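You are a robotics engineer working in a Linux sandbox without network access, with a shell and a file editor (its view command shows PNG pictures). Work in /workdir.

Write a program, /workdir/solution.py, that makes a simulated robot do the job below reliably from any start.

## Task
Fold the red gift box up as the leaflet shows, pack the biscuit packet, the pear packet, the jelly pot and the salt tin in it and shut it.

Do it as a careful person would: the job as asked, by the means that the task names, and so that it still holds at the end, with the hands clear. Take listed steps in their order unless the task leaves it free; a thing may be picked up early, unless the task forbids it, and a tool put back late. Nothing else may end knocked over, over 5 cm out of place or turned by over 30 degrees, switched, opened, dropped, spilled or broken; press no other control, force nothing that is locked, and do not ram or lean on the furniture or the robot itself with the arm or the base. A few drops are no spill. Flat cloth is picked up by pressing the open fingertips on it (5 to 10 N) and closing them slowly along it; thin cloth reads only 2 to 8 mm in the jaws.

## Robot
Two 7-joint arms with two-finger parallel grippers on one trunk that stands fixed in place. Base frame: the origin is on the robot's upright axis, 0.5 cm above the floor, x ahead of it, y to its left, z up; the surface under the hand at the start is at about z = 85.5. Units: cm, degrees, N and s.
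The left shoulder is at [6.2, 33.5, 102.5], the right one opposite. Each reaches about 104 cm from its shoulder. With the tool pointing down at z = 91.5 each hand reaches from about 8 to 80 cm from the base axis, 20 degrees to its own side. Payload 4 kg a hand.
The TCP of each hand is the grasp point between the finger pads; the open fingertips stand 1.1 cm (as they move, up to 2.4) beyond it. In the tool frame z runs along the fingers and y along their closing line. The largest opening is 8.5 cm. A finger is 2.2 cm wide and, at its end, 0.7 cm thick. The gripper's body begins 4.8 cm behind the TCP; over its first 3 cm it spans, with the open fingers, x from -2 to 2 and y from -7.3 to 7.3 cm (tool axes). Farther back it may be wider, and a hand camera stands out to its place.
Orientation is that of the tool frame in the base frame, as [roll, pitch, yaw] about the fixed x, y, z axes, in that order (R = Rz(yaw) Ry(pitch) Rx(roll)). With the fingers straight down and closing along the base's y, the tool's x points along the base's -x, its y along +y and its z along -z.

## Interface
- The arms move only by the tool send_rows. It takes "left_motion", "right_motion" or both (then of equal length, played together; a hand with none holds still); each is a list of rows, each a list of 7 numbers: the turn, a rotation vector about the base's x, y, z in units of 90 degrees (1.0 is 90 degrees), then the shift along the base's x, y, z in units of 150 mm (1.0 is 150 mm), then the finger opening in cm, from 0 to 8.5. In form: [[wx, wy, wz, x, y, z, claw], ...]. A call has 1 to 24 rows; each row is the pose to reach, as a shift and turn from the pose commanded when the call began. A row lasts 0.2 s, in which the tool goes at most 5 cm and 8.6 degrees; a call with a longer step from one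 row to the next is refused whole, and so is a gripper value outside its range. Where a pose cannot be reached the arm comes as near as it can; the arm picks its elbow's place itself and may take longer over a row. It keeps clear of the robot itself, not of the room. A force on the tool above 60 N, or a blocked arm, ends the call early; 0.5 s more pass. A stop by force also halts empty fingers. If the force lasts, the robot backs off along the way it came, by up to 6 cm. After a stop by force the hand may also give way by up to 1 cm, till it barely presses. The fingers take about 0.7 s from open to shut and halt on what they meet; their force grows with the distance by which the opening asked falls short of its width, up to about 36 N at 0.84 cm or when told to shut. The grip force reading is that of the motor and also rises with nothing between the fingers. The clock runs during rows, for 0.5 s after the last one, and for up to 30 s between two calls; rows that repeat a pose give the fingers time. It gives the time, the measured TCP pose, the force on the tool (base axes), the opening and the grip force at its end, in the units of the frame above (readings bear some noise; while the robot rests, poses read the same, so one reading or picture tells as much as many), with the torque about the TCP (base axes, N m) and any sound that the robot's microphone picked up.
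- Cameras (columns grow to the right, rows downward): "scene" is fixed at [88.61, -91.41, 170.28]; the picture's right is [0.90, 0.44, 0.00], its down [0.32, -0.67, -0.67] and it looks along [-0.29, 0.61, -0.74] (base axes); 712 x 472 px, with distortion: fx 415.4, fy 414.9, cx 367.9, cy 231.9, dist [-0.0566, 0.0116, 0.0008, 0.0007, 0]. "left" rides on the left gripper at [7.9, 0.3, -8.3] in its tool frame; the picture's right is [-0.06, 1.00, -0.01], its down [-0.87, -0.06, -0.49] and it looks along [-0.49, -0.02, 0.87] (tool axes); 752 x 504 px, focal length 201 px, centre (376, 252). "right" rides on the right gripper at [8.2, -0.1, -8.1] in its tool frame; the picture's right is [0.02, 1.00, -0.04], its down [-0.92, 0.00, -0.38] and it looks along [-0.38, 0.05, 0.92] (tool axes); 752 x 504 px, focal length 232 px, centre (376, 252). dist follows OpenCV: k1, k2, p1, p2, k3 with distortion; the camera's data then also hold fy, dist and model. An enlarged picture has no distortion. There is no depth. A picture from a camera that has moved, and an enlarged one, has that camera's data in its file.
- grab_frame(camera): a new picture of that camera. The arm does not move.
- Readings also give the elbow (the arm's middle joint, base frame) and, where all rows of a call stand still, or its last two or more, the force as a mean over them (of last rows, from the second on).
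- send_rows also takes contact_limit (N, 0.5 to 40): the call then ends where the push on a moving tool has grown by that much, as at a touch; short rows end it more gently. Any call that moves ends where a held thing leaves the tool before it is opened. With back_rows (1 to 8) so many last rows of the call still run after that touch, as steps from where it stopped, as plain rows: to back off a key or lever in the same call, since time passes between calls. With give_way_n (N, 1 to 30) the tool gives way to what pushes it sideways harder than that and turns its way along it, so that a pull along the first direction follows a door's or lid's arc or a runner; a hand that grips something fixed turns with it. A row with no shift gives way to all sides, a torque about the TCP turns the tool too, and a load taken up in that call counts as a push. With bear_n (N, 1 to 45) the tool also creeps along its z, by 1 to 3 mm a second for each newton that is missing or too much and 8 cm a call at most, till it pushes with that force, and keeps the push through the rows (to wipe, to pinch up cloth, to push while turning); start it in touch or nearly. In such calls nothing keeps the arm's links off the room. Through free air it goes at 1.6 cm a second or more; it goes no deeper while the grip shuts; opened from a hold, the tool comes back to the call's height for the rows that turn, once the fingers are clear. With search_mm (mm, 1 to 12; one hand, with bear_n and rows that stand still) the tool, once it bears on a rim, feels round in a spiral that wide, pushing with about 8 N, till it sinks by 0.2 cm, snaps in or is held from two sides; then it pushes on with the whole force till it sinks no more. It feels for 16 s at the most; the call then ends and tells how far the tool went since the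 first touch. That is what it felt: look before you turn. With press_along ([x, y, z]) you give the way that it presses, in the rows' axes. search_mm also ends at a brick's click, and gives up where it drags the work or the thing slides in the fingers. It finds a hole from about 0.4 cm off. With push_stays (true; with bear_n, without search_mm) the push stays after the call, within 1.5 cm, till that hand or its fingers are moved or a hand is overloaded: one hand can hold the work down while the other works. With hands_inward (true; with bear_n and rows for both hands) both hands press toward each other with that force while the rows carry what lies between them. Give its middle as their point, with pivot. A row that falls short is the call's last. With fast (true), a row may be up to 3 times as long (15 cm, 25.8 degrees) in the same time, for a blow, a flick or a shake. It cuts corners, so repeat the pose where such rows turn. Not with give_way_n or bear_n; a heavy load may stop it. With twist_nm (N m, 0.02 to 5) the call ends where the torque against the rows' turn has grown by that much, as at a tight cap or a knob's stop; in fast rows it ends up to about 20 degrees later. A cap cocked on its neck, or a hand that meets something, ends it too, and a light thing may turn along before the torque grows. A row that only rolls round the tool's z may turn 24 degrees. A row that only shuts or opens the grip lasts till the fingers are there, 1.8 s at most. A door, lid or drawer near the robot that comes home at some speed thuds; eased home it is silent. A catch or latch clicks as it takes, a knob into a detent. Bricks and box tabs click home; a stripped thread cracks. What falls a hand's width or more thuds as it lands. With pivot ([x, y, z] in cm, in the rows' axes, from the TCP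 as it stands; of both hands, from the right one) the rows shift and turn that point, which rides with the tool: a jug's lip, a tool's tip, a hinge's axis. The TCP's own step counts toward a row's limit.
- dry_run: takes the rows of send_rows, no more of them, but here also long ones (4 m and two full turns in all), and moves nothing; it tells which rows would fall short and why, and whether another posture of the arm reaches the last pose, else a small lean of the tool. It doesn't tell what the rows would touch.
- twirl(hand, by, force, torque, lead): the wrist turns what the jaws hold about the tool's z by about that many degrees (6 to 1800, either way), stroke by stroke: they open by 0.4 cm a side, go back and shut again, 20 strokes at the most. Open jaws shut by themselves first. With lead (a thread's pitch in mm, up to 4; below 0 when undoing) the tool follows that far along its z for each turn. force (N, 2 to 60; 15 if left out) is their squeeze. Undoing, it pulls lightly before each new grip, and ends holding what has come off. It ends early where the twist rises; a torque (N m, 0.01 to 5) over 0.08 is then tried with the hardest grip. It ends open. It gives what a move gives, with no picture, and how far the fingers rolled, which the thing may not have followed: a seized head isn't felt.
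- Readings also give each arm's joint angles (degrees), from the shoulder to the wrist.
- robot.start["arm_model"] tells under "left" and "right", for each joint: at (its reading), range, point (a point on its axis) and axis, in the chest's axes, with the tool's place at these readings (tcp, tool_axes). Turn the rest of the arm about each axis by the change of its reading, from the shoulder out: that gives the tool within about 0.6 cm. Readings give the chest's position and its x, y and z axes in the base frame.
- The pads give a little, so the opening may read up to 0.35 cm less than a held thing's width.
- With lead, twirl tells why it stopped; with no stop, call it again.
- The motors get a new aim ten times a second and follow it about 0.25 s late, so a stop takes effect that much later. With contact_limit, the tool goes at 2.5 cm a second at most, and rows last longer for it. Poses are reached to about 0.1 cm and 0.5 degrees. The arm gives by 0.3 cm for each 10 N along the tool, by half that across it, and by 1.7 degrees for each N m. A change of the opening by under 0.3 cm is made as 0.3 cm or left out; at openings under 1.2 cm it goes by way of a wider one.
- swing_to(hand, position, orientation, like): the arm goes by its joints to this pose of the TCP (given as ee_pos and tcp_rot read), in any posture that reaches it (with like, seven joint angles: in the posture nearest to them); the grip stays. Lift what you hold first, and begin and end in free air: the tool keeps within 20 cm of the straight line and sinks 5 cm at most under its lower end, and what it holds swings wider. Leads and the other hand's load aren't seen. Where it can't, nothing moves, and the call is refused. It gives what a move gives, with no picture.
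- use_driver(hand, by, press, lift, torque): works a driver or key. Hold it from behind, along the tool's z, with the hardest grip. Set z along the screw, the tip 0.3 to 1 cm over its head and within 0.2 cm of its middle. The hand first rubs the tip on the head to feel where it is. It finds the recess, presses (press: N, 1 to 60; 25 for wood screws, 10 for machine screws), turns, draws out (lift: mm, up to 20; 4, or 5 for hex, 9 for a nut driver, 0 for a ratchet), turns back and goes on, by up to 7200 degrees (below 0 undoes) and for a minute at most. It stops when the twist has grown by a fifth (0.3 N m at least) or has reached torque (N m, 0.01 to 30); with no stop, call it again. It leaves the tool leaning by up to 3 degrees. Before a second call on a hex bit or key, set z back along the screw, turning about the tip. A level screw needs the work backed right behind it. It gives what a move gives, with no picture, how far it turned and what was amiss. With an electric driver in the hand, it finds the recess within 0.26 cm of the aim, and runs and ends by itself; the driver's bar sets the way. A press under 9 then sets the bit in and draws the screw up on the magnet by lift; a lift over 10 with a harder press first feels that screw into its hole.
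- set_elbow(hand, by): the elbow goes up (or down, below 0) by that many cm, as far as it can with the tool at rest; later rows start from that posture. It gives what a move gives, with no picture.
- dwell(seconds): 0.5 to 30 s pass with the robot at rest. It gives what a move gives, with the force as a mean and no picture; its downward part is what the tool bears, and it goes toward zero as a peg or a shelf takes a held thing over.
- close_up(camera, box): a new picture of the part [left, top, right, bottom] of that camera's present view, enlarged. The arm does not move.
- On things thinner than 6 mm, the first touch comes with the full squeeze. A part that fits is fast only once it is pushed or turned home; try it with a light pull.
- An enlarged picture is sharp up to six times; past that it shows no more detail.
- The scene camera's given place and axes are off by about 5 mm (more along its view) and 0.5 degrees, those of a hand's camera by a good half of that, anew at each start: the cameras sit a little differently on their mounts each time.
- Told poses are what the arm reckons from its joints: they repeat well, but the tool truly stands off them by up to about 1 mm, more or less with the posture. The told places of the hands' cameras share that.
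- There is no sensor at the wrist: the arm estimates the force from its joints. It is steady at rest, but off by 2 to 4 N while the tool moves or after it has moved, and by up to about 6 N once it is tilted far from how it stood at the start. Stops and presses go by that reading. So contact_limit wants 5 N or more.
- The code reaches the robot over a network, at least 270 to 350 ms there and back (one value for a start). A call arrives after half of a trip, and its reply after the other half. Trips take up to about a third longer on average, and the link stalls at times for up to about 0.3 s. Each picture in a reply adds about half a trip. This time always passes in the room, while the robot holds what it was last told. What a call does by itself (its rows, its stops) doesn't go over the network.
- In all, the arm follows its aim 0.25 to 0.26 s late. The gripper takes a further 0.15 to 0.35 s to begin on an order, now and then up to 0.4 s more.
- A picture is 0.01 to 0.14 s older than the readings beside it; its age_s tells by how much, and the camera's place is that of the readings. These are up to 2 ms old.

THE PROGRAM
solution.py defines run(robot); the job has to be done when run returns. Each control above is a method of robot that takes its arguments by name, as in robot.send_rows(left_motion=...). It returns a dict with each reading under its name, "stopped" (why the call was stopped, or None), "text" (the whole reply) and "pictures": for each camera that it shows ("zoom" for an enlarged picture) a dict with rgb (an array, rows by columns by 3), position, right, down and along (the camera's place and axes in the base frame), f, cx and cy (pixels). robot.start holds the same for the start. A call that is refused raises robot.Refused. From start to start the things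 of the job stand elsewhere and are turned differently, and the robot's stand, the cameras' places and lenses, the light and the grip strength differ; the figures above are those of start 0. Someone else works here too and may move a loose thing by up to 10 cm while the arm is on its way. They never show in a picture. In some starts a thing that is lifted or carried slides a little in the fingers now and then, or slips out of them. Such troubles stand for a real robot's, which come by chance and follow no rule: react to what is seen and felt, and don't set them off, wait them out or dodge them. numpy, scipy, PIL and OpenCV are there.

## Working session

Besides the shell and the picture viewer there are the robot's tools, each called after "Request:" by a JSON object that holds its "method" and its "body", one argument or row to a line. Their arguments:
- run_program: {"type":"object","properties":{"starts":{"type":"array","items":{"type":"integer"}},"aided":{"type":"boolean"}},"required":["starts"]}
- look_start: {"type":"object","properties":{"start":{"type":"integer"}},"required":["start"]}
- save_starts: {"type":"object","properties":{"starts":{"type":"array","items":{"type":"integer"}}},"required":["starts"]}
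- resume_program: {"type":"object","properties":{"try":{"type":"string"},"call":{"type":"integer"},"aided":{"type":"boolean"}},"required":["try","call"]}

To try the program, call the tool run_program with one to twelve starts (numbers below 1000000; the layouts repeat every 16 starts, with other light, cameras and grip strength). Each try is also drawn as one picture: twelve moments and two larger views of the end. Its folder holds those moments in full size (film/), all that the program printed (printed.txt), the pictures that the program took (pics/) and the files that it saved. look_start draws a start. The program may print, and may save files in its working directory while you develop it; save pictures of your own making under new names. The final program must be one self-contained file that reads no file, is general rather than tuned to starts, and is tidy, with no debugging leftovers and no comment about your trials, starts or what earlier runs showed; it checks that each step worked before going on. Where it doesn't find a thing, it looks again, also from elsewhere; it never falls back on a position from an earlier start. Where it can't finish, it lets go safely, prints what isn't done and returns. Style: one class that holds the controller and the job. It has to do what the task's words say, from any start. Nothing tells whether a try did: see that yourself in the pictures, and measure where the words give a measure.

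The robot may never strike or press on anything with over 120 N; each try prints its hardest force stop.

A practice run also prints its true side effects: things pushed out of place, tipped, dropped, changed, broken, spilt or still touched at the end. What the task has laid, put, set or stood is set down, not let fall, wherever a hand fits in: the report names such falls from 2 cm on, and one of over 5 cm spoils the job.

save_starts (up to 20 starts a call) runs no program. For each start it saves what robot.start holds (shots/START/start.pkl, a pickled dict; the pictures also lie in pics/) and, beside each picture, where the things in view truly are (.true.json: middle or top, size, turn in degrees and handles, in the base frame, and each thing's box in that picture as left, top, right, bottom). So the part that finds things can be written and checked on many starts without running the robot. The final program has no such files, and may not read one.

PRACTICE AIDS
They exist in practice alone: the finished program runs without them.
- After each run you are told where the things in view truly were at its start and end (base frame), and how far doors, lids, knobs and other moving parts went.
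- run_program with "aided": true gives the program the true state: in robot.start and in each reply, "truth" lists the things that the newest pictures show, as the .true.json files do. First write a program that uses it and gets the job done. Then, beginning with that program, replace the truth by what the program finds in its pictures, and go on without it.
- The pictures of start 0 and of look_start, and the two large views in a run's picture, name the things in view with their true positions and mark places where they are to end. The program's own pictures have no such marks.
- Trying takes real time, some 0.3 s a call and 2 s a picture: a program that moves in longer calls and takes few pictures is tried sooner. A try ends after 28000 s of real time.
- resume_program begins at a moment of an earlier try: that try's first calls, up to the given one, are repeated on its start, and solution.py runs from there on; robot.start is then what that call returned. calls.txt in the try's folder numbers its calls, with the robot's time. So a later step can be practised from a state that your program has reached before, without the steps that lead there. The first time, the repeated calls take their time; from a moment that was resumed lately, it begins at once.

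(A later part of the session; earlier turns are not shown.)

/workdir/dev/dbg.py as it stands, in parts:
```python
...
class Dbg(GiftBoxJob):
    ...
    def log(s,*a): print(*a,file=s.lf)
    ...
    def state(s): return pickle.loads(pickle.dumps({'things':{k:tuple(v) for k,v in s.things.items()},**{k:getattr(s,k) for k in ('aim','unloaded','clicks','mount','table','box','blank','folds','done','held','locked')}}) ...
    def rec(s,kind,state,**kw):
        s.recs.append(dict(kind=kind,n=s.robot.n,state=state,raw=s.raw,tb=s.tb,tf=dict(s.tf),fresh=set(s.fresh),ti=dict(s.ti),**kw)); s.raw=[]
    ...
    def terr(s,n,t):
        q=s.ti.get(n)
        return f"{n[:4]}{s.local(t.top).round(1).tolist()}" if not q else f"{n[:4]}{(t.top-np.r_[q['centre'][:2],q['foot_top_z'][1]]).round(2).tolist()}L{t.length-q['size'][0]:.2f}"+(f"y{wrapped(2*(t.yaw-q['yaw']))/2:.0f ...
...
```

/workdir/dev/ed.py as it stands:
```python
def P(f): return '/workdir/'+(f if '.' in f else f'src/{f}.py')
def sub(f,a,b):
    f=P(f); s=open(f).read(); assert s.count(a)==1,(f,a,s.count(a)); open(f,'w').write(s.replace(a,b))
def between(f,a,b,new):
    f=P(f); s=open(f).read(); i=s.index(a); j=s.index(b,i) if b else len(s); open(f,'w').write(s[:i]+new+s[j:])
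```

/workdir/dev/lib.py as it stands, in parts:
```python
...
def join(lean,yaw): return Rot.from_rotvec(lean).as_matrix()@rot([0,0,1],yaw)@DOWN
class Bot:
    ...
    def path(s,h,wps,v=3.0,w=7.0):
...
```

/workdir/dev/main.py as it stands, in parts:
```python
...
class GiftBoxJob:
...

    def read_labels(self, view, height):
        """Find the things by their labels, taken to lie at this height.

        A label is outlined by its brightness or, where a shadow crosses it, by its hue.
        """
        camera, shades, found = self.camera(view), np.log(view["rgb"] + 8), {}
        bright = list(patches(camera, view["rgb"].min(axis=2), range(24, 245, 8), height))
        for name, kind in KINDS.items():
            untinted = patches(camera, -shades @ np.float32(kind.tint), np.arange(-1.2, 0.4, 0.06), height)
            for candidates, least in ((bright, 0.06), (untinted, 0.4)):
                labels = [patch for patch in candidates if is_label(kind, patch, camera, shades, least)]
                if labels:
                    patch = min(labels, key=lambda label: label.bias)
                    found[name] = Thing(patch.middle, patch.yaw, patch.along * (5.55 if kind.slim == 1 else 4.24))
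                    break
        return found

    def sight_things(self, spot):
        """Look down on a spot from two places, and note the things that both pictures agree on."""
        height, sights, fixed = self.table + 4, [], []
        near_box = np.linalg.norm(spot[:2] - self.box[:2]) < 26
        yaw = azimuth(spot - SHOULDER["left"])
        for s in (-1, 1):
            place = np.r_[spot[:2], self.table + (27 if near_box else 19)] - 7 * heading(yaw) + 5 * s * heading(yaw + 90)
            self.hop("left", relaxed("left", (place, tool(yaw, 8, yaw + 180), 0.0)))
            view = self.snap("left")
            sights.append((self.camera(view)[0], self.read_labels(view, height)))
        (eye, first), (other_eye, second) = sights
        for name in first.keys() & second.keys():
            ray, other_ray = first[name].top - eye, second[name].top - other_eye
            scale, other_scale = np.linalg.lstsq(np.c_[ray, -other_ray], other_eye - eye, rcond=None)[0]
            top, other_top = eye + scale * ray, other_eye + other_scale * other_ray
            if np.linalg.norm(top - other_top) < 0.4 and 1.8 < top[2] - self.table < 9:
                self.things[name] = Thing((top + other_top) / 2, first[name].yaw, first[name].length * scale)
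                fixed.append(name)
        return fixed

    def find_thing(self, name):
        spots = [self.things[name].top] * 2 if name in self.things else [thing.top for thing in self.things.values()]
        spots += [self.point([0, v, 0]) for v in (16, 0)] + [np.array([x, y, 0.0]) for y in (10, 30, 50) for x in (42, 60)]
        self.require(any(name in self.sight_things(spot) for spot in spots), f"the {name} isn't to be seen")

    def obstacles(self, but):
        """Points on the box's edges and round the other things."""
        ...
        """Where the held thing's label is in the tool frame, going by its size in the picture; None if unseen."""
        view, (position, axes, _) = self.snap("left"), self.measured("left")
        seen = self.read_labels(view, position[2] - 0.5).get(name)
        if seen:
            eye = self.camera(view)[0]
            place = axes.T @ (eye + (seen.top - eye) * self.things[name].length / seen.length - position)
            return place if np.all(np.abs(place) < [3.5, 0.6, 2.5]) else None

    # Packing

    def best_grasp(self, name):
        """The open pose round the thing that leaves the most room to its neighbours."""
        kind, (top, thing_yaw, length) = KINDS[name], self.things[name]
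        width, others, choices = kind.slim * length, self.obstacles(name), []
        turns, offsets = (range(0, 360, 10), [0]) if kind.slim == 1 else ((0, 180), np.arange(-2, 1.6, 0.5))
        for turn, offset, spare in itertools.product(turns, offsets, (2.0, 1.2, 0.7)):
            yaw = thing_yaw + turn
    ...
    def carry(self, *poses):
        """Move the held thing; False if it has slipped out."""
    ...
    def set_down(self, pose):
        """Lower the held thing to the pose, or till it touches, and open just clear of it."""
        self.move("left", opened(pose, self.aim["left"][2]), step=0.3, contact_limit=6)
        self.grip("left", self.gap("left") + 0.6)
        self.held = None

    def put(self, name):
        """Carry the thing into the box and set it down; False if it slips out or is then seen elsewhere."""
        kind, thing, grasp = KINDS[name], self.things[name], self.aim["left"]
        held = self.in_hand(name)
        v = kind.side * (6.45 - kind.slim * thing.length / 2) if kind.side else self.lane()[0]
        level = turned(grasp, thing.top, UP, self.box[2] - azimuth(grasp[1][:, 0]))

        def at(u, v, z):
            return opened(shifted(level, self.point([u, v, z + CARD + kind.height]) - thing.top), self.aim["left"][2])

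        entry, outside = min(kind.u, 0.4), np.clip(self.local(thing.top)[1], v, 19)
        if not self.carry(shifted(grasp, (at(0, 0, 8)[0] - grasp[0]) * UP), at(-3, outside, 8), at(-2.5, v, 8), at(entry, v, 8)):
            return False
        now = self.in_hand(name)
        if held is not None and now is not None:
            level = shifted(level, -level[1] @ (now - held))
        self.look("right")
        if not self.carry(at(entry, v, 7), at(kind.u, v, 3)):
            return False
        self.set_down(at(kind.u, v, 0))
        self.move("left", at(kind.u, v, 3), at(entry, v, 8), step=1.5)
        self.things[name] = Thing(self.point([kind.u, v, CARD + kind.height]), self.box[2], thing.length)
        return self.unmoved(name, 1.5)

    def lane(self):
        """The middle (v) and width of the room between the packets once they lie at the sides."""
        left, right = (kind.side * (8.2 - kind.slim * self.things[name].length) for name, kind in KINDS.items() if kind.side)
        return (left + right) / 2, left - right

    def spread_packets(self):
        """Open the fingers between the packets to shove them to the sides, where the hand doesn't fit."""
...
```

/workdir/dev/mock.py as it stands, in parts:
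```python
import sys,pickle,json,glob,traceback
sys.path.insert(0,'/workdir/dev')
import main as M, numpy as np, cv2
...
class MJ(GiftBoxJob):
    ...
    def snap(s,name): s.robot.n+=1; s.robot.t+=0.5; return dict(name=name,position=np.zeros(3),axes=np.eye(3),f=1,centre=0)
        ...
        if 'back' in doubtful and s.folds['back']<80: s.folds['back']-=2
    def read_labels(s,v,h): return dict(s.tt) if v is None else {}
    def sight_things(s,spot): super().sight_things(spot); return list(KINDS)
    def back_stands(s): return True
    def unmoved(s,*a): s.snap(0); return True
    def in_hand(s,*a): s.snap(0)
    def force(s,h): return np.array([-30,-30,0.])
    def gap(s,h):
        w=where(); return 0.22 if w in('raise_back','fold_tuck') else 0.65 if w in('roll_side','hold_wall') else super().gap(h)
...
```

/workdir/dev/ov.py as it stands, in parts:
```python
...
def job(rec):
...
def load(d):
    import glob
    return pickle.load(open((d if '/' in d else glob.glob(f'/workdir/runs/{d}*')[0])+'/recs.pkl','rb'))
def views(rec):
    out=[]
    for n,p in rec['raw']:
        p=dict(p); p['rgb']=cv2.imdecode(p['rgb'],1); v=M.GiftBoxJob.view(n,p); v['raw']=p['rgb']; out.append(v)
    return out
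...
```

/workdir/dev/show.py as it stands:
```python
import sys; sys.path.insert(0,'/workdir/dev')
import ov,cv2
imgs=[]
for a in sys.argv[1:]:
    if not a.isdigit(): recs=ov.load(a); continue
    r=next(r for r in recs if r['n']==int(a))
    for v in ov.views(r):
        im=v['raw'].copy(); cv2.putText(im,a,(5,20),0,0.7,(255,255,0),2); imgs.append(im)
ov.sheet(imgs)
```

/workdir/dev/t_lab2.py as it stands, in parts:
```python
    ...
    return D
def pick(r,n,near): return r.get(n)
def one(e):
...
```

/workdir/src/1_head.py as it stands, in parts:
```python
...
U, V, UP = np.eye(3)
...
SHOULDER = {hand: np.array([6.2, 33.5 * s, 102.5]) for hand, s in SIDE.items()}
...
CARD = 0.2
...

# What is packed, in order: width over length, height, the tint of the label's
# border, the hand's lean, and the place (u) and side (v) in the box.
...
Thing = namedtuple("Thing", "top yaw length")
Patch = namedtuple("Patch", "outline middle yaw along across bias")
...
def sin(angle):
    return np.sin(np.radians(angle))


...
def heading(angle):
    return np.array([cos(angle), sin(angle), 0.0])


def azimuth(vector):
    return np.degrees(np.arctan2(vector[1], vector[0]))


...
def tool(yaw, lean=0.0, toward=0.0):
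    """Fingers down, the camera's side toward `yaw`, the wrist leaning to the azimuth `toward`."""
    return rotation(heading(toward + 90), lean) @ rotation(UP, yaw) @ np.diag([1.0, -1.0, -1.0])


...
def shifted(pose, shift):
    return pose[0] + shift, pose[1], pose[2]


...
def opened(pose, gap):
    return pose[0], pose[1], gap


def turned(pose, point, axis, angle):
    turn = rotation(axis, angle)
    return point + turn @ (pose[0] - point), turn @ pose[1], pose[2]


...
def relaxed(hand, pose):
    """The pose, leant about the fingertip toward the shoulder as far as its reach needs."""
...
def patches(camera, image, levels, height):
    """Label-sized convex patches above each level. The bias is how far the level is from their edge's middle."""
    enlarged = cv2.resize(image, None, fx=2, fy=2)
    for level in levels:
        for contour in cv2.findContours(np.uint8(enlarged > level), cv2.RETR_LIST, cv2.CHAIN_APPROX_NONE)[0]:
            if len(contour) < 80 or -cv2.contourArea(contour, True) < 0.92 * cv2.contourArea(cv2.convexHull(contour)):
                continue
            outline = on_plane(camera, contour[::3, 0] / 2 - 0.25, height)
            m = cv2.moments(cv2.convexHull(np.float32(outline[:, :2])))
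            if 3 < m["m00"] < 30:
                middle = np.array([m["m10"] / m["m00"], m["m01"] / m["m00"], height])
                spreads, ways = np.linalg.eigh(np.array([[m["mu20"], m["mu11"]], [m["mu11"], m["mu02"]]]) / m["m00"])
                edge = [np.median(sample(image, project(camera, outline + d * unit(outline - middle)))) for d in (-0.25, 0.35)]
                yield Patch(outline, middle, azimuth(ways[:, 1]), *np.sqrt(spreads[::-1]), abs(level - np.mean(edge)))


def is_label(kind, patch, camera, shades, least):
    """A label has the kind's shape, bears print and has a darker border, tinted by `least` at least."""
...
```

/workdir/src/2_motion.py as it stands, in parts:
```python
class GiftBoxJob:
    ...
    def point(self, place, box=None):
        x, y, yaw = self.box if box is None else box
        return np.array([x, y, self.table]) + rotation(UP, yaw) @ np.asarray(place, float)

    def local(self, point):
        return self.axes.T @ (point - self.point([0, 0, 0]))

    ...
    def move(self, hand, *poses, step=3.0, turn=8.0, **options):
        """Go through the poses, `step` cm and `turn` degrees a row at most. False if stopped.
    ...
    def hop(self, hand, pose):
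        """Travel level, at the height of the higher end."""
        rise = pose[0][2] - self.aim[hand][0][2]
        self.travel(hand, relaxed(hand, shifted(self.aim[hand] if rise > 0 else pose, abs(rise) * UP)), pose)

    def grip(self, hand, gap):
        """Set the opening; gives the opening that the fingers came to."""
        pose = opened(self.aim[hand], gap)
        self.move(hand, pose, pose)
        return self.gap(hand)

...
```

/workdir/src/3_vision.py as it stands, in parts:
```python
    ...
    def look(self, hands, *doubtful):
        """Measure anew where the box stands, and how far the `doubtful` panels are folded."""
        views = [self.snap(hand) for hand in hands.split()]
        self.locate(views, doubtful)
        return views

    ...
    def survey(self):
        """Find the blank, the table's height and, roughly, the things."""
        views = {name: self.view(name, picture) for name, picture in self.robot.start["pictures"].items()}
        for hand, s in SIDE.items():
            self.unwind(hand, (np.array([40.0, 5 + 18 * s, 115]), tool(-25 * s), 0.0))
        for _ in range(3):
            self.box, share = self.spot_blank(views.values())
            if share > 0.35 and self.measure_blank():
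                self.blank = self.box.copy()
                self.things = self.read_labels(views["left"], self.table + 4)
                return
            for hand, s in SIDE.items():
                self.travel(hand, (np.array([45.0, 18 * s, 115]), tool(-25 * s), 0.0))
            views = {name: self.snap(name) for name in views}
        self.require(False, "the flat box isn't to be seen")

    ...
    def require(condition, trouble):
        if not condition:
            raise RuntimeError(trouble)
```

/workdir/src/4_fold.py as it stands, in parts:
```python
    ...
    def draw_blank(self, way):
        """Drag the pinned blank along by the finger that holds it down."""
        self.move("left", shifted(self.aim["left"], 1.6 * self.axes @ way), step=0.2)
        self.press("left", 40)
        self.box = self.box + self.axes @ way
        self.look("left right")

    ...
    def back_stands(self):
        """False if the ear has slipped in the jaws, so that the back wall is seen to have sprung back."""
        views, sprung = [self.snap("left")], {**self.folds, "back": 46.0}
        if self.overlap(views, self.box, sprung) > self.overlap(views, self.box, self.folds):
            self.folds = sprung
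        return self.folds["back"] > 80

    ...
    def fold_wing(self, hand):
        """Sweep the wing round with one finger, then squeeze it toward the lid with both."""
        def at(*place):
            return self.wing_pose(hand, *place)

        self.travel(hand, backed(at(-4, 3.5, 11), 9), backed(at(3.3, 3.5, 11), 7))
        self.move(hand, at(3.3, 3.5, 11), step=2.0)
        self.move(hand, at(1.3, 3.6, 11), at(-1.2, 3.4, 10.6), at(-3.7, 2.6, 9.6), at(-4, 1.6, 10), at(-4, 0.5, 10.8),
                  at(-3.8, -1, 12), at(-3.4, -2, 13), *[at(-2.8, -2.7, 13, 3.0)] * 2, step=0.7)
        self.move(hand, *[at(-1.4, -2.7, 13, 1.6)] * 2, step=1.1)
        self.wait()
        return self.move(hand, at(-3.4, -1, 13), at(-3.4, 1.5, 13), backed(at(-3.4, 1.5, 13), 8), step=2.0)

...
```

```bash
cd /workdir && cat > /tmp/e2.py <<'E'
import sys; sys.path.insert(0,'/workdir/dev')
from ed import *
between('1_head','# What is packed','Thing = ','''# What is packed, in order: the usual length, width over length, height, the tint
# of the label's border, the hand's lean, and the place (u) and side (v) in the box.
Kind = namedtuple("Kind", "length slim height tint lean u side")
KINDS = {
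    "biscuit packet": Kind(7.5, 0.60, 2.6, (-0.58, -0.22, 0.78), 20, 0.4, 1),
    "pear packet": Kind(7.0, 0.57, 2.45, (0.48, 0.33, -0.81), 20, 0.4, -1),
    "jelly pot": Kind(4.5, 1.0, 3.2, (0.61, 0.15, -0.78), 20, 2.9, 0),
    "salt tin": Kind(4.8, 1.0, 2.6, (-0.23, 0.79, -0.56), 10, -2.2, 0),
}
''')
between('5_pack','    def read_labels(','    def find_thing(','''    def read_labels(self, view, height):
        """For each thing, what may be its label if that lies at this height, the likeliest first.

        A label is outlined by its brightness or, where a shadow crosses it, by its hue.
        """
        camera, shades, found = self.camera(view), np.log(view["rgb"] + 8), {}
        bright = list(patches(camera, view["rgb"].min(axis=2), range(24, 245, 8), height))
        for name, kind in KINDS.items():
            untinted = patches(camera, -shades @ np.float32(kind.tint), np.arange(-1.2, 0.4, 0.06), height)
            found[name] = [Thing(patch.middle, patch.yaw, patch.along * (5.55 if kind.slim == 1 else 4.27))
                           for candidates, least in ((bright, 0.06), (untinted, 0.4))
                           for patch in sorted(candidates, key=lambda candidate: candidate.bias)
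                           if is_label(kind, patch, camera, shades, least)]
        return found

    def triangulate(self, kind, eyes, labels):
        """The thing, if the two labels seen from the two eyes are one of the right size and height."""
        rays = [label.top - eye for label, eye in zip(labels, eyes)]
        scales = np.linalg.lstsq(np.c_[rays[0], -rays[1]], eyes[1] - eyes[0], rcond=None)[0]
        tops, lengths = eyes + scales[:, None] * rays, scales * [label.length for label in labels]
        if (np.linalg.norm(tops[0] - tops[1]) < 0.4 and 1.8 < tops[0, 2] - self.table < 9
                and abs(lengths.mean() / kind.length - 1) < 0.12 and np.ptp(lengths) < 0.07 * kind.length):
            return Thing(tops.mean(axis=0), labels[0].yaw, lengths.mean())

    def sight_things(self, spot):
        """Look down on a spot from two places, and note the things that both pictures agree on."""
        eyes, labels, fixed = [], [], {}
        near_box = np.linalg.norm(spot[:2] - self.box[:2]) < 26
        yaw = azimuth(spot - SHOULDER["left"])
        for s in (-1, 1):
            place = np.r_[spot[:2], self.table + (27 if near_box else 19)] - 7 * heading(yaw) + 5 * s * heading(yaw + 90)
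            self.hop("left", relaxed("left", (place, tool(yaw, 8, yaw + 180), 0.0)))
            view = self.snap("left")
            eyes.append(self.camera(view)[0])
            labels.append(self.read_labels(view, self.table + 4))
        for name, kind in KINDS.items():
            pairs = itertools.product(labels[0][name], labels[1][name])
            thing = next(filter(None, (self.triangulate(kind, eyes, pair) for pair in pairs)), None)
            if thing:
                fixed[name] = thing
        self.things.update(fixed)
        return fixed

''')
between('5_pack','    def in_hand(','    # Packing','')
between('5_pack','    def unmoved(','    def pick(','''    def glance(self, name):
        """Look at the thing from where the hand is and note its place. Gives how far it has gone, or None if unseen."""
        known = self.things[name]
        labels = [label for label in self.read_labels(self.snap("left"), known.top[2])[name]
                  if abs(label.length / known.length - 1) < 0.1]
        for reach in (2, 15):
            for seen in labels:
                if np.linalg.norm(seen.top - known.top) < reach:
                    self.things[name] = seen._replace(length=known.length)
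                    swing = 0 if KINDS[name].slim == 1 else known.length / 2 * abs(sin(seen.yaw - known.yaw))
                    return max(np.linalg.norm(seen.top - known.top), swing)

    def unmoved(self, name, tolerance):
        return (self.glance(name) or 0) < tolerance

''')
sub('5_pack','''        held = self.in_hand(name)
''','')
sub('5_pack','''        now = self.in_hand(name)
        if held is not None and now is not None:
            level = shifted(level, -level[1] @ (now - held))
''','')
sub('5_pack','(6.45 - kind.slim','(6.2 - kind.slim')
sub('3_vision','''                self.things = self.read_labels(views["left"], self.table + 4)
''','''                self.glimpsed = {name: labels[0].top
                                 for name, labels in self.read_labels(views["left"], self.table + 4).items() if labels}
''')
E
KIN=0 python3 dev/chk.py | grep -v "The box" | cut -c1-200; cat dev/mock.py
```

```text
0 t836 [[-1,0,0],[-1,-1,0],[0,12,0],[0,2,0]] r:raise_front hand -0.5; l:raise_side item -0.6
1 t842 [[-1,0,0],[-1,-1,0],[2,2,0],[1,11,10],[1,11,15],[3,7,15]] r:raise_front hand -0.5; l:roll_side glass -1.4; l:fold_wing glass -0.6
2 t845 [[-1,0,0],[-1,-1,0],[1,-1,0],[1,11,0],[0,12,0],[0,12,-5],[1,2,-35]] r:raise_front hand -0.5; l:fold_wing glass -0.6; l:carry glass -1.3
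3 t845 [[-1,0,0],[-1,-1,0],[3,2,0],[2,11,10],[0,11,40],[0,10,25]] r:raise_front hand -0.5; l:raise_side glass 0.2; l:roll_side glass 0.1; l:fold_wing glass 0.2
4 t862 [[-1,0,0],[-1,-1,0],[0,12,0],[0,12,-5],[1,11,20],[-3,11,-20]] r:raise_front hand -0.5; r:raise_side leaf -1.3
5 t846 [[-1,0,0],[-1,-1,0],[0,12,0],[0,12,-5],[1,0,-35]] r:raise_front hand -0.5
6 t839 [[-1,0,0],[-1,-1,0],[0,12,0],[0,4,-5]] r:raise_front hand -0.5
7 t858 [[-1,0,0],[-1,-1,0],[0,12,0],[-2,3,-5]] r:raise_front hand -0.5; l:sweep_ear glass -0.8; l:fold_wing glass -1.0
8 t839 [[-1,0,0],[-1,-1,0],[0,12,0],[2,11,0],[2,9,-5]] r:raise_front hand -0.5
9 t836 [[-1,0,0],[-1,-1,0],[0,12,0],[1,4,0]] r:raise_front hand -0.5
10 t838 [[-1,0,0],[-1,-1,0],[2,11,0],[0,12,0],[0,11,40],[-1,8,30]] r:raise_front hand -0.2; l:sweep_ear glass -0.4; l:roll_side glass -0.6; l:fold_wing glass -1.0
11 t845 [[-1,0,0],[-1,-1,0],[0,12,0],[0,11,-10],[3,11,-5],[5,9,-40]] r:raise_front hand -0.5
12 t838 [[-1,0,0],[-1,-1,0],[0,12,0],[3,4,0]] r:raise_front hand -0.5
13 t848 [[-1,0,0],[-1,-1,0],[0,12,0],[1,11,20],[-3,6,-5]] r:raise_front hand -0.5
14 t842 [[-1,0,0],[-1,-1,0],[0,12,0],[-1,9,40],[-3,11,-20]] l:sweep_ear glass -0.3; l:fold_wing glass -1.4; l:carry glass -0.9
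15 t874 [[-1,0,0],[-1,-1,0],[0,12,0],[0,12,-5],[-2,6,-30]] r:raise_front hand -0.5
import sys,pickle,json,glob,traceback
sys.path.insert(0,'/workdir/dev')
import main as M, numpy as np, cv2
from main import *
def truth(s):
    T={}
    for f in glob.glob(f'/workdir/shots/{s}/pics/*.true.json'):
        d=json.load(open(f)); d=d if isinstance(d,list) else d.get('things',d)
        for t in d: T[t['name']]=t
    return T
class Arm:
    W=np.ones(7); PULL=0
    def __init__(s,m):
        s.q0=np.radians(m['at']); s.q=s.q0.copy(); s.lim=np.radians(m['range']); o=np.array([0,0,102.47])
        s.P=np.array(m['point'])+o; s.A=unit(m['axis']); s.t=np.array(m['tcp'])+o; s.R=np.array(m['tool_axes']).T
    def fk(s,q):
        R,t=np.eye(3),np.zeros(3); P=[];A=[]
        for p,a,d in zip(s.P,s.A,q-s.q0):
            P.append(R@p+t); A.append(R@a); r=cv2.Rodrigues(a*d)[0]; t=t+R@(p-r@p); R=R@r
        return R@s.t+t,R@s.R,np.array(P),np.array(A)
    def ik(s,p,R,n=8):
        for _ in range(n):
            t,r,P,A=s.fk(s.q); e=np.r_[(p-t)/100,cv2.Rodrigues(R@r.T)[0].ravel()*0.3]
            if np.linalg.norm(e)<3e-4: break
            J=np.r_[np.cross(A,t-P).T/100,A.T*0.3]; w=s.W.copy()
            for _ in range(2):
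                dq=w*(J.T@np.linalg.solve(J*w@J.T+1e-5*np.eye(6),e)); dq*=min(1,0.2/abs(dq).max())
                hit=((s.q<=s.lim[:,0]+1e-6)&(dq<0))|((s.q>=s.lim[:,1]-1e-6)&(dq>0))
                if not hit.any(): break
                w[hit]=0
            s.q=np.clip(s.q+dq,*s.lim.T)
        s.pts=P
        return np.linalg.norm(e)*100
def where():
    return '/'.join([f.name for f in traceback.extract_stack() if f.name not in ('where','send_rows','run','<module>','<lambda>','<listcomp>','move','fold_until','travel','fold_walls','fold_side','crease_lid','pack','shut','sim','crease','hop','grip','press','ease','<genexpr>','f','gap','measured')][-1:])
class Rob:
    class Refused(Exception): pass
    def __init__(s,n):
        s.start=pickle.load(open(f'/workdir/shots/{n}/start.pkl','rb')); s.r={k:v for k,v in s.start.items() if k!='pictures'}
        s.arm={h:Arm(s.start['arm_model'][h]) for h in SIDE}; s.cmd={h:(*a.fk(a.q)[:2],8.5) for h,a in s.arm.items()}; s.tr=[]; s.n=0; s.t=0
    def rep(s):
        s.n+=1; s.t+=0.9
        for h,(p,R,g) in s.cmd.items():
            s.r.update({h+'_ee_pos':p,h+'_tcp_rot':Rotation.from_matrix(R).as_euler('xyz',degrees=True),h+'_finger_gap':g,h+'_joint angles':np.degrees(s.arm[h].q),h+'_gripper_force':5,h+'_elbow':s.arm[h].fk(s.arm[h].q)[2][3]})
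        return dict(s.r,stopped=None,text='',heard='click, click')
    def send_rows(s,left_motion=None,right_motion=None,**kw):
        w=where()
        for h,rows in (('left',left_motion),('right',right_motion)):
            p,R,_=s.cmd[h]
            for r in rows or []:
                r=np.array(r); s.cmd[h]=(p+15*r[3:6],cv2.Rodrigues(r[:3]*np.pi/2)[0]@R,r[6]); e=s.arm[h].ik(*s.cmd[h][:2]); s.t+=0.2
                s.tr.append(dict(n=s.n+1,w=w,h=h,e=e,q=np.degrees(s.arm[h].q),cmd=dict(s.cmd),pts={k:getattr(a,'pts',a.P) for k,a in s.arm.items()},box=s.j.box,folds=dict(s.j.folds),t=s.t,packed=[x[9:] for x in s.j.done]))
        r=s.rep()
        if w=='feel_table' and 'contact_limit' in kw: r['stopped']='touch'
        return r
    def dwell(s,seconds): s.t+=seconds-0.5; return s.rep()
    def set_elbow(s,hand,by):
        a=s.arm[hand]
        for _ in range(150):
            t,r,P,A=a.fk(a.q); J=np.r_[np.cross(A,t-P).T/100,A.T]; nz=np.linalg.svd(J)[2][-1]; g=np.cross(A[:3],P[3]-P[:3])[:,2]@nz[:3]
            if abs(g)<1.5: break
            a.q=np.clip(a.q+0.03*np.sign(g)*nz,*a.lim.T); a.ik(*s.cmd[hand][:2])
        return s.rep()
    def swing_to(s,hand,position,orientation,like):
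        s.cmd[hand]=(np.array(position),Rotation.from_euler('xyz',orientation,degrees=True).as_matrix(),s.cmd[hand][2]); s.t+=8; s.arm[hand].q=np.radians(like); s.arm[hand].ik(*s.cmd[hand][:2],n=60); (s.tr or [{}])[-1]['swing']=1; return s.rep()
class MJ(GiftBoxJob):
    def __init__(s,n):
        super().__init__(Rob(n)); s.robot.j=s; s.T=truth(n); b=s.T['red gift box']; s.tb=np.r_[b['centre'][:2],wrapped(b['yaw']+90)]; s.tz=b['centre'][2]-0.1
        s.tt={k:Thing(np.r_[s.T[k]['centre'][:2],s.T[k]['foot_top_z'][1]],s.T[k]['yaw'],s.T[k]['size'][0]) for k in KINDS}
    table=property(lambda s:s.tz,lambda s,v:None)
    def snap(s,name): s.robot.n+=1; s.robot.t+=0.5; return dict(name=name,position=np.zeros(3),axes=np.eye(3),f=1,centre=0)
    def view(s,*a): return None
    def spot_blank(s,v): return s.tb,1
    def search(s,*a): return s.box
    def fit(s,*a): return [999]
    def locate(s,views,doubtful):
        if 'back' in doubtful and s.folds['back']<80: s.folds['back']-=2
    def read_labels(s,v,h): return dict(s.tt) if v is None else {}
    def sight_things(s,spot): super().sight_things(spot); return list(KINDS)
    def back_stands(s): return True
    def unmoved(s,*a): s.snap(0); return True
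    def in_hand(s,*a): s.snap(0)
    def force(s,h): return np.array([-30,-30,0.])
    def gap(s,h):
        w=where(); return 0.22 if w in('raise_back','fold_tuck') else 0.65 if w in('roll_side','hold_wall') else super().gap(h)
def sim(n):
    j=MJ(n); j.run(); return j
if __name__=='__main__':
    import re
    log={int(m[1]):(m[2],np.array(eval(m[3]))) for l in open('/workdir/runs/042_start0/log.txt') if (m:=re.match(r'(\d+) (\S+) .* J(\[.*?\])',l))}
    j=sim(0); last={t['n']:t for t in j.robot.tr}
    print(j.robot.t,j.robot.n)
    for n in (2,4,17,24,37,45,54,57,64,70,73,75,79,81,82,84,88,98,100,129,137,139,169,211):
        print(n,log.get(n),(last[n]['w'],last[n]['q'].round().astype(int)) if n in last else None)
```

```bash
cd /workdir && for f in runs/05[45]*/log.txt; do echo -n "${f:5:11} "; awk '/fold_wing/{p=1} p' $f | grep -oE " (RW)=[-0-9]+" | tr -d '\n' | sed 's/ RW=/ /g'; echo -n " | ";  awk '/fold_wing/{p=1} p' $f | grep -oE " (LW)=[-0-9]+" | tr -d '\n' | sed 's/ LW=/ /g'; echo; done; W=200 ./lg 055_start49 366 392
```

```text
054_start32  133 155 92 |  133 152 90
054_start35  127 151 90 |  131 151 90
054_start36  130 152 90 |  133 153 91 93 91
054_start46  | 
055_start49  132 152 90 |  135 153 90
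055_start50  134 154 92 |  133 153 90
055_start53  131 150 89 |  133 157 94
055_start54  129 149 87 |  134 152 90
055_start55  131 151 90 |  136 155 92
055_start56  133 153 91 |  131 150 89
055_start57  132 151 88 |  131 157 94
055_start58  136 156 93 |  134 156 90 51 72 73 75 77
055_start59  130 150 89 |  133 152 90
055_start60  132 156 150 87 |  133 158 94
055_start61  133 152 90 |  132 151 90
055_start63  | 
366 lower_lid/travel r[15.0,-0.1,24.2] F[0,0,1] g0.0 D64
367 lower_lid r[15.0,-0.1,14.7] F[-1,1,2] g0.0 D59
368 lower_lid r[4.6,-0.1,15.6] F[3,-1,3] g0.0 D52 BW=91 LID=13
369 lower_lid r[-2.4,-0.1,8.7] F[1,1,5] g0.0 D43 LID=71 box[-1.9,-0.3,-8.0]t0 bisc[-0.6,5.7,1.6]y-9t0 pear[-2.3,-6.7,1.5]y-6t0 jell[0.9,-1.0,1.8]y-72t0 salt[-4.0,-0.2,1.5]y13t0
370 lower_lid r[-2.7,-0.1,7.4] F[-1,-1,4] g0.0 D42 LID=81 box[-1.9,-0.3,-8.0]t0
372 lower_lid r[7.0,-0.2,19.2] F[-2,0,1] g0.0 D56 LID=51 box[-1.9,-0.3,-8.0]t0
373 park/travel r[4.9,-18.1,24.0] F[0,0,1] g0.0 D55 box[-1.9,-0.3,-8.0]t0
374 park/travel l[-4.1,24.0,16.0] F[0,-2,0] g0.0 D48 box[-1.9,-0.3,-8.0]t0
LOOK [0.03, -0.1, -0.02] moved [-1.9, 0.1, -7.9] [('LID', 53, 50.6)]
378 tuck_in/travel r[8.7,-0.0,14.0] F[-1,-1,1] g0.0 D55
379 tuck_in r[7.4,-0.1,2.9] F[3,-2,1] g0.0 D49
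380 tuck_in/travel l[-8.8,-0.1,16.9] F[-1,0,-1] g0.0 D55
381 tuck_in l[-6.3,-0.0,7.3] F[-2,-1,1] g0.0 D52 LID=70 TF=104 box[0.3,-0.1,-1.0]t0 bisc[0.7,6.0,1.6]y-2t0
382 tuck_in l[-7.4,-0.1,6.5] F[0,-1,-2] g0.0 D51 LID=74 TF=100
383 tuck_in l[-5.9,-0.0,15.6] F[0,0,-2] g0.0 D57
384 tuck_in r[8.6,-0.1,14.0] F[-2,-2,2] g0.0 D55
385 park/travel r[8.0,-18.0,23.9] F[1,-2,2] g0.0 D55
386 park/travel l[-6.1,24.0,16.0] F[0,-1,0] g0.0 D47
LOOK [-0.05, -0.05, -0.44] moved [0.2, -0.1, -0.6] [('LID', 74, 74.0)]
390 press_lid/travel l[-1.1,0.1,13.1] F[0,0,0] g0.0 D59
391 press_lid l[-3.8,0.0,5.9] F[-1,0,2] g0.0 D54 LID=91 TF=88
```

```bash
cd /workdir && python3 - <<'E'
s=open('/tmp/e2.py').read()
s=s[:s.index("sub('3_vision'")]
s=s.replace("and the place (u) and side (v) in the box","and the side of the box (0 for the middle)").replace("lean u side","lean side").replace("20, 0.4, 1)","20, 1)").replace("20, 0.4, -1)","20, -1)").replace("20, 2.9, 0)","20, 0)").replace("10, -2.2, 0)","10, 0)")
s+='''
sub('3_vision',"""                self.things = self.read_labels(views["left"], self.table + 4)
""","""                for name, labels in self.read_labels(views["left"], self.table + 4).items():
                    self.glimpses += [label.top for label in labels if abs(label.length / KINDS[name].length - 1) < 0.25][:1]
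""")
sub('2_motion',"        self.things = {}\\n","        self.glimpses = []\\n        self.things = {}\\n        self.lane_end = 5.2\\n")
between('5_pack','    def sight_things(','        for s in (-1, 1):',\'\'\'    def sight_things(self, spot, turn=0):
        """Look down on a spot from two places, and note the things that both pictures agree on."""
        eyes, labels, fixed = [], [], {}
        near_box = np.linalg.norm(spot[:2] - self.box[:2]) < 26
        yaw = azimuth(spot - SHOULDER["left"]) + turn
\'\'\')
between('5_pack','    def find_thing(','    def obstacles(',\'\'\'    def find_thing(self, name):
        """Look where the thing was last seen, by the other things, round the box and then all over."""
        spots = [self.things[name].top] * 3 if name in self.things else []
        spots += sorted(self.glimpses, key=lambda spot: np.linalg.norm(spot - np.median(self.glimpses, axis=0)))
        spots += [self.point([0, v, 0]) for v in (16, 0)] + [np.array([x, y, 0.0]) for y in (10, 30, 50) for x in (42, 60)]
        self.require(any(name in self.sight_things(*way) for way in zip(spots, itertools.cycle((0, 35, -35)))),
                     f"the {name} isn't to be seen")

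\'\'\')
sub('5_pack',"        self.find_thing(next(iter(KINDS)))\\n","")
between('5_pack','    def set_down(','    def lane(',\'\'\'    def set_down(self, pose):
        """Lower the held thing to the pose, or till it touches, and open just clear of it."""
        self.move("left", opened(pose, self.aim["left"][2]), step=0.3, contact_limit=6)
        self.held = None
        self.grip("left", self.gap("left") + 0.6)

    def put(self, name):
        """Carry the thing into the box and set it down; False if it slips out or is then seen elsewhere."""
        kind, thing, grasp = KINDS[name], self.things[name], self.aim["left"]
        if kind.side:
            u, v = 0.4, kind.side * (6.2 - kind.slim * thing.length / 2)
        else:
            u, v = self.lane_end - thing.length / 2, self.lane()[0]
        level = turned(grasp, thing.top, UP, self.box[2] - azimuth(grasp[1][:, 0]))

        def at(*place):
            return opened(shifted(level, self.point(place) + (CARD + kind.height) * UP - thing.top), self.aim["left"][2])

        entry, outside = min(u, 0.4), np.clip(self.local(thing.top)[1], v, 19)
        if not self.carry(shifted(grasp, (at(0, 0, 8)[0] - grasp[0]) * UP), at(-3, outside, 8), at(-2.5, v, 8)):
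            return False
        self.look("right")
        if not self.carry(at(entry, v, 7.5), at(u, v, 3)):
            return False
        self.set_down(at(u, v, 0))
        self.move("left", at(u, v, 3), at(entry, v, 8), step=1.5)
        place = self.point([u, v, CARD + kind.height])
        self.things[name] = Thing(place, self.box[2], thing.length)
        if self.glance(name) is None:
            self.move("left", at(-2.5, v, 12))
            self.glance(name)
        return np.linalg.norm(self.things[name].top - place) < 1.5

\'\'\')
sub('5_pack',"""            self.spread_packets()
""","""            self.spread_packets()
        elif not KINDS[name].side:
            self.lane_end = self.local(self.things[name].top)[0] - self.things[name].length / 2 - 0.35
""")
between('dev/dbg.py','    def unmoved(','    def back_stands(',"""    def glance(s,n):
        r=super().glance(n); s.rec('unmoved',s.state(),name=n); s.log('GLANCE',r and round(r,1),s.terr(n,s.things[n])); return r
""")
sub('dev/dbg.py',"def sight_things(s,spot):\\n        r=super().sight_things(spot)","def sight_things(s,*a):\\n        r=super().sight_things(*a)")
sub('dev/dbg.py',"'held','locked')","'held','locked','glimpses','lane_end')")
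sub('dev/mock.py',"return dict(s.tt) if v is None else {}","return {k:[t] if v is None else [] for k,t in s.tt.items()}")
sub('dev/mock.py',"def sight_things(s,spot): super().sight_things(spot); return","def sight_things(s,*a): super().sight_things(*a); s.things={**s.tt,**s.things}; return")
sub('dev/mock.py',"def unmoved(s,*a): s.snap(0); return True\\n    def in_hand(s,*a): s.snap(0)","def glance(s,*a): s.snap(0); return 0.1\\n    def draw_blank(s,*a): pass")
'''
open('/tmp/e2.py','w').write(s)
E
python3 /tmp/e2.py && sed -i 's/at(-1.4, -2.7, 13, 1.6)/at(-1.15, -2.7, 13, 1.35)/' src/4_fold.py && sed -i "s/l.startswith(('UNMOVED False',/re.match(r'GLANCE (None|[1-9]|0.[5-9])',l) or l.startswith((/" sm && ./build && KIN=0 python3 dev/chk.py | cut -c1-200 | grep -v "The box is" | head -20
```

```text
0 t816 [[0,12,0],[0,2,0]] r:raise_front hand -0.9; l:roll_side item -0.7; l:raise_side item -0.6
1 t822 [[2,2,0],[1,11,10],[1,11,15],[3,7,15]] r:raise_front hand -0.9; l:sweep_ear glass -0.9; l:roll_side glass -1.2; l:fold_wing glass -0.6
2 t826 [[1,0,0],[1,11,0],[0,12,0],[0,12,-5],[1,2,-35]] r:raise_front hand -0.9; l:sweep_ear glass -1.1; l:fold_wing glass -0.6; l:carry glass -1.3
3 t826 [[3,2,0],[2,11,10],[0,11,40],[0,10,25]] r:raise_front hand -0.6; l:sweep_ear glass -1.1; l:raise_side glass 0.2; l:roll_side glass 0.1; l:fold_wing glass 0.2
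4 t844 [[0,12,0],[0,12,-5],[1,11,20],[-3,11,-20]] r:raise_front hand -0.9; r:raise_side leaf -1.3
5 t824 [[0,12,0],[0,12,-5],[1,0,-35]] r:raise_front hand -0.9
6 t819 [[0,12,0],[0,4,-5]] r:raise_front hand -0.9
7 t838 [[0,12,0],[-2,3,-5]] r:raise_front hand -0.9; l:sweep_ear glass -0.7; l:fold_wing glass -1.0
8 t823 [[0,12,0],[2,11,0],[2,9,-5]] r:raise_front hand -0.9
9 t816 [[0,12,0],[1,4,0]] r:raise_front hand -0.9
10 t819 [[2,11,0],[0,12,0],[0,11,40],[-1,8,30]] r:raise_front hand -0.6; l:sweep_ear glass 0.2; l:raise_side glass -1.3; l:roll_side glass 0.0; l:fold_wing glass -1.0
11 t833 [[0,12,0],[0,11,-10],[3,11,-5],[5,9,-40]] r:raise_front hand -0.9
12 t820 [[0,12,0],[3,4,0]] r:raise_front hand -0.9
13 t827 [[0,12,0],[1,11,20],[-3,6,-5]] r:raise_front hand -0.9
14 t824 [[0,12,0],[-1,9,40],[-3,11,-20]] l:sweep_ear glass 0.2; l:roll_side glass -0.7; l:fold_wing glass -1.4; l:carry glass -0.9
15 t855 [[0,12,0],[0,12,-5],[-2,6,-30]] r:raise_front hand -0.9
```

```bash
cd /workdir && cat > dev/t_lab3.py <<'E'
from ov import *
import glob,os,time,multiprocessing as mp
cv2.setNumThreads(1)
def top(t): return np.r_[t['centre'][:2],t['foot_top_z'][1]]
def one(d):
    S,G=[],[]
    for r in load(d):
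        if r['kind'] not in('sight','unmoved') or not r['ti']: continue
        j=job(r); vs=[v for v in views(r) if v['name']=='left']; t0=time.time()
        if r['kind']=='sight' and len(vs)>=2:
            it=iter(vs[-2:]); j.snap=lambda n:next(it); j.hop=lambda *a:None; old=set(r['state']['things'])
            f=j.sight_things(np.zeros(3))
            for n,t in r['ti'].items():
                out=np.linalg.norm(top(t)[:2]-j.box[:2])>12
                S.append((f"{d[14:]}:{r['n']}",n,out,None if n not in f else np.r_[f[n].top-top(t),f[n].length-t['size'][0]],time.time()-t0))
        elif r['kind']=='unmoved' and vs:
            n=r['name']; t=r['ti'][n]; j.snap=lambda n:vs[-1]; j.things[n]=M.Thing(top(t),t['yaw'],j.things[n].length)
            G.append((f"{d[14:]}:{r['n']}",n,np.linalg.norm(top(t)[:2]-j.box[:2])>12,j.glance(n)))
    return S,G
if __name__=='__main__':
    D=[os.path.dirname(p) for a in sys.argv[1:] for p in sorted(glob.glob(f'/workdir/runs/{a}*/recs.pkl'))]
    R=mp.Pool(2).map(one,D,1); S=sum([r[0] for r in R],[]); G=sum([r[1] for r in R],[])
    print('t',np.mean([s[4] for s in S]))
    for n in M.KINDS:
        E=np.array([s[3] for s in S if s[1]==n and s[3] is not None and s[2]])
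        print(n,len(E),'of',sum(s[1]==n and s[2] for s in S),'mean',E.mean(0).round(2),'max',abs(E).max(0).round(2))
        print('  missed',[s[0] for s in S if s[1]==n and s[2] and s[3] is None][:14])
        print('  off',[(s[0],s[3].round(1).tolist()) for s in S if s[1]==n and s[3] is not None and abs(s[3]).max()>0.5])
        g=[x for x in G if x[1]==n]
        print('  glance',len(g),[(x[0],'out' if x[2] else 'in',x[3] and round(float(x[3]),1)) for x in g if x[3] is None or x[3]>0.4])
E
cd dev && time OMP_NUM_THREADS=1 OPENBLAS_NUM_THREADS=1 python3 t_lab3.py 04[2-9] 05
```

```text
t 0.6503266450521108
biscuit packet 26 of 26 mean [ 0.   -0.02  0.05  0.03] max [0.08 0.2  0.26 0.25]
  missed []
  off [('055_start54:366', [-0.1, -0.2, 0.7, -0.1])]
  glance 59 [('055_start61:280', 'in', None)]
pear packet 45 of 47 mean [ 0.03  0.01  0.04 -0.  ] max [0.19 0.23 0.21 0.26]
  missed ['054_start32:300', '054_start32:308']
  off []
  glance 50 []
jelly pot 49 of 57 mean [ 0.02 -0.01  0.06  0.15] max [0.13 0.15 0.27 0.49]
  missed ['054_start32:308', '054_start36:255', '055_start49:259', '055_start54:260', '055_start54:273', '055_start55:297', '055_start56:351', '055_start61:285']
  off []
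  glance 48 []
salt tin 60 of 74 mean [ 0.02 -0.01  0.06  0.17] max [0.21 0.16 0.28 0.46]
  missed ['054_start32:304', '054_start36:255', '055_start53:251', '055_start53:265', '055_start54:273', '055_start54:297', '055_start54:329', '055_start54:354', '055_start54:358', '055_start54:362', '055_start54:366', '055_start54:370', '055_start54:374', '055_start57:284']
  off []
  glance 50 []
real	0m59.:00s
user	1m52.928s
sys	0m0.674s
```

```bash
cd /workdir/dev && cat > t_x.py <<'E'
from ov import *
def top(t): return np.r_[t['centre'][:2],t['foot_top_z'][1]]
import glob,os
for p in sorted(glob.glob('/workdir/runs/05[45]*/recs.pkl')):
    d=os.path.dirname(p); R=[r for r in load(d) if r['kind']=='sight']
    for r in R[:2]:
        j=job(r); vs=[v for v in views(r) if v['name']=='left'][-2:]; o=[]
        for n in ('jelly pot','salt tin'):
            t=r['ti'][n]
            for v in vs:
                L=[l for l in j.read_labels(v,top(t)[2])[n] if np.linalg.norm(l.top-top(t))<1]
                o.append(f"{n[0]}{t['size'][0]} d{np.linalg.norm(top(t)-j.camera(v)[0]):.0f} "+(f"{L[0].length:.2f}({len(L)})" if L else '-'))
        print(d[18:],r['n'],' | '.join(o))
E
python3 t_x.py; grep -h SIGHT ../runs/055_start5[03]/log.txt | cut -c1-250
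```

```text
start32 243 j4.8 d32 4.76(16) | j4.8 d35 4.87(17) | s4.5 d33 4.57(12) | s4.5 d34 4.70(12)
start32 276 j4.8 d40 5.98(10) | j4.8 d36 5.38(13) | s4.5 d46 4.86(10) | s4.5 d41 4.87(10)
start35 240 j4.7 d24 5.12(11) | j4.7 d28 5.10(9) | s4.8 d24 5.24(14) | s4.8 d27 5.07(15)
start36 255 j4.4 d42 - | j4.4 d37 - | s4.7 d36 - | s4.7 d34 4.71(7)
start36 259 j4.4 d27 4.39(6) | j4.4 d26 4.44(8) | s4.7 d26 4.76(11) | s4.7 d30 4.71(10)
start49 246 j4.3 d36 4.31(10) | j4.3 d34 4.67(11) | s4.6 d33 4.65(16) | s4.6 d35 4.94(15)
start49 259 j4.3 d29 5.53(12) | j4.3 d27 - | s4.6 d26 4.83(16) | s4.6 d27 4.97(17)
start50 270 j4.6 d35 4.97(10) | j4.6 d32 5.03(10) | s5.0 d37 5.18(15) | s5.0 d34 5.24(16)
start50 283 j4.6 d28 5.16(11) | j4.6 d24 4.60(12) | s5.0 d30 5.20(18) | s5.0 d27 5.51(17)
start53 251 j4.7 d26 4.83(8) | j4.7 d31 5.03(9) | s4.8 d27 - | s4.8 d29 5.03(12)
start53 265 j4.7 d27 4.97(9) | j4.7 d31 4.91(8) | s4.8 d27 - | s4.8 d29 5.03(12)
start54 260 j4.2 d27 - | j4.2 d29 4.38(8) | s4.7 d26 4.80(7) | s4.7 d27 4.73(11)
start54 273 j4.2 d27 - | j4.2 d29 4.49(8) | s4.7 d26 - | s4.7 d27 4.75(10)
start55 260 j4.3 d34 4.60(17) | j4.3 d34 4.51(13) | s5.2 d33 5.27(11) | s5.2 d36 5.23(11)
start55 273 j4.3 d26 4.51(19) | j4.3 d27 4.39(17) | s5.2 d26 5.40(18) | s5.2 d29 5.33(17)
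start56 292 j4.3 d33 4.32(6) | j4.3 d33 4.33(6) | s4.9 d36 4.75(4) | s4.9 d34 4.98(6)
start56 305 j4.3 d26 4.45(7) | j4.3 d29 4.55(9) | s4.9 d27 5.07(9) | s4.9 d27 5.19(10)
start57 248 j4.5 d36 4.88(10) | j4.5 d33 5.74(12) | s4.9 d37 5.13(11) | s4.9 d34 5.14(12)
start57 261 j4.5 d36 4.83(11) | j4.5 d33 5.82(12) | s4.9 d37 5.07(13) | s4.9 d34 5.17(14)
start59 262 j4.6 d25 4.80(12) | j4.6 d27 4.82(15) | s4.9 d27 5.03(12) | s4.9 d32 4.97(12)
start59 275 j4.6 d25 4.56(10) | j4.6 d27 4.82(14) | s4.9 d27 5.11(13) | s4.9 d32 5.05(12)
start60 259 j4.2 d27 4.63(19) | j4.2 d29 4.14(11) | s4.5 d27 4.64(15) | s4.5 d27 4.70(14)
start60 272 j4.2 d27 4.95(22) | j4.2 d29 4.11(12) | s4.5 d27 4.63(17) | s4.5 d27 4.64(14)
start61 247 j4.2 d24 4.25(16) | j4.2 d24 4.35(11) | s4.9 d24 4.93(9) | s4.9 d27 5.32(9)
start61 261 j4.2 d24 4.22(13) | j4.2 d25 4.28(10) | s4.9 d25 4.87(8) | s4.9 d28 5.32(9)
SIGHT salt[0.09, -0.02, 0.11]L-0.00 jell[0.08, 0.01, 0.05]L0.01 pear[0.01, 0.13, 0.06]L-0.21y0 bisc[0.02, -0.02, -0.03]L-0.12y0
SIGHT salt[0.1, -0.05, 0.15]L0.00 jell[0.08, -0.02, 0.1]L-0.06 pear[0.04, 0.06, 0.1]L-0.20y0 bisc[0.02, -0.01, 0.07]L-0.15y-0
SIGHT salt[0.11, -0.01, 0.09]L0.02 jell[0.1, 0.02, 0.04]L-0.05 pear[0.03, 0.07, -0.02]L-0.13y0
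SIGHT salt[0.09, 0.0, 0.09]L-0.02 jell[0.07, 0.04, 0.02]L-0.01
SIGHT salt[0.07, -0.01, 0.03]L0.01
SIGHT pear[0.07, -0.06, -0.02]L-0.09y-0 jell[0.05, -0.04, 0.15]L0.10 bisc[0.02, -0.05, 0.12]L-0.12y-0
SIGHT pear[0.09, -0.05, 0.04]L-0.09y-0 jell[0.06, -0.03, 0.19]L0.14 bisc[0.03, -0.05, 0.19]L-0.12y-0
SIGHT salt[0.11, 0.0, 0.16]L0.14 pear[0.07, -0.04, 0.14]L-0.14y-0 jell[0.05, -0.03, 0.22]L0.13
SIGHT salt[0.09, -0.0, 0.07]L0.11 jell[0.04, -0.06, 0.15]L0.21
SIGHT salt[0.08, -0.01, -0.01]L0.13
```

```bash
cd /workdir && cat > /tmp/e3.py <<'E'
import sys; sys.path.insert(0,'/workdir/dev')
from ed import *
sub('1_head','''                yield Patch(outline''','''                if np.isfinite(edge).all():
                    yield Patch(outline''')
E
python3 /tmp/e3.py && ./build && cd dev && OMP_NUM_THREADS=1 OPENBLAS_NUM_THREADS=1 python3 t_lab3.py 04[2-9] 05
```

```text
t 0.5930378203456467
biscuit packet 26 of 26 mean [ 0.   -0.02  0.05 -0.04] max [0.08 0.2  0.26 0.12]
  missed []
  off [('055_start54:366', [-0.1, -0.2, 0.7, -0.1])]
  glance 59 [('055_start61:280', 'in', None)]
pear packet 45 of 47 mean [ 0.03  0.02  0.03 -0.11] max [0.19 0.23 0.25 0.22]
  missed ['054_start32:300', '054_start32:308']
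  off []
  glance 50 []
jelly pot 49 of 57 mean [ 0.02 -0.01  0.06  0.04] max [0.12 0.15 0.27 0.35]
  missed ['054_start32:308', '054_start36:255', '055_start49:259', '055_start54:260', '055_start54:273', '055_start55:297', '055_start56:351', '055_start61:285']
  off []
  glance 48 []
salt tin 60 of 74 mean [ 0.02 -0.01  0.06  0.03] max [0.2  0.16 0.28 0.12]
  missed ['054_start32:304', '054_start36:255', '055_start53:251', '055_start53:265', '055_start54:273', '055_start54:297', '055_start54:329', '055_start54:354', '055_start54:358', '055_start54:362', '055_start54:366', '055_start54:370', '055_start54:374', '055_start57:284']
  off []
  glance 50 []
```

```bash
cd /workdir && python3 dev/show.py 055_start54 354 055_start49 259 && ./lg 055_start54 258 392 | grep -E "SIGHT|salt" | cut -c1-170
```

```text
SIGHT salt[-0.0, -0.03, 0.08]L0.08 bisc[-0.02, -0.01, 0.04]L-0.17y-0 pear[-0.05, -0.01, 0.03]L-0.07y0
SIGHT bisc[-0.01, -0.02, 0.01]L-0.13y-0 pear[-0.04, -0.01, 0.06]L-0.07y0
SIGHT bisc[0.05, 0.09, 0.21]L-0.19y0 jell[0.04, 0.01, 0.22]L0.27 pear[-0.09, -0.01, 0.09]L-0.15y0
SIGHT jell[-0.04, 0.05, 0.07]L0.38
SIGHT
SIGHT
SIGHT jell[-0.05, 0.06, 0.0]L0.22 pear[-0.08, -0.01, 0.01]L-0.17y0
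SIGHT bisc[-0.11, -0.16, 0.73]L-0.26y1 jell[-0.08, 0.09, 0.03]L0.35 pear[-0.09, 0.05, 0.2]L-0.23y1
SIGHT jell[-0.07, 0.12, 0.05]L0.20 pear[-0.08, 0.05, 0.04]L-0.16y0
SIGHT jell[-0.0, 0.09, 0.17]L0.34
SIGHT salt[-0.02, 0.01, 0.03]L0.09
UNMOVED True salt[-0.01, -0.0, 0.03]L0.09
UNMOVED True salt[-0.03, -0.02, 0.03]L0.09
UNMOVED True salt[-0.06, -0.06, 0.03]L0.09
389 put/carry l[-2.1,-0.3,9.1] F[-1,-1,-1] g4.68/17.6 D57 salt[-2.1,-0.4,9.3]y-65t0
```

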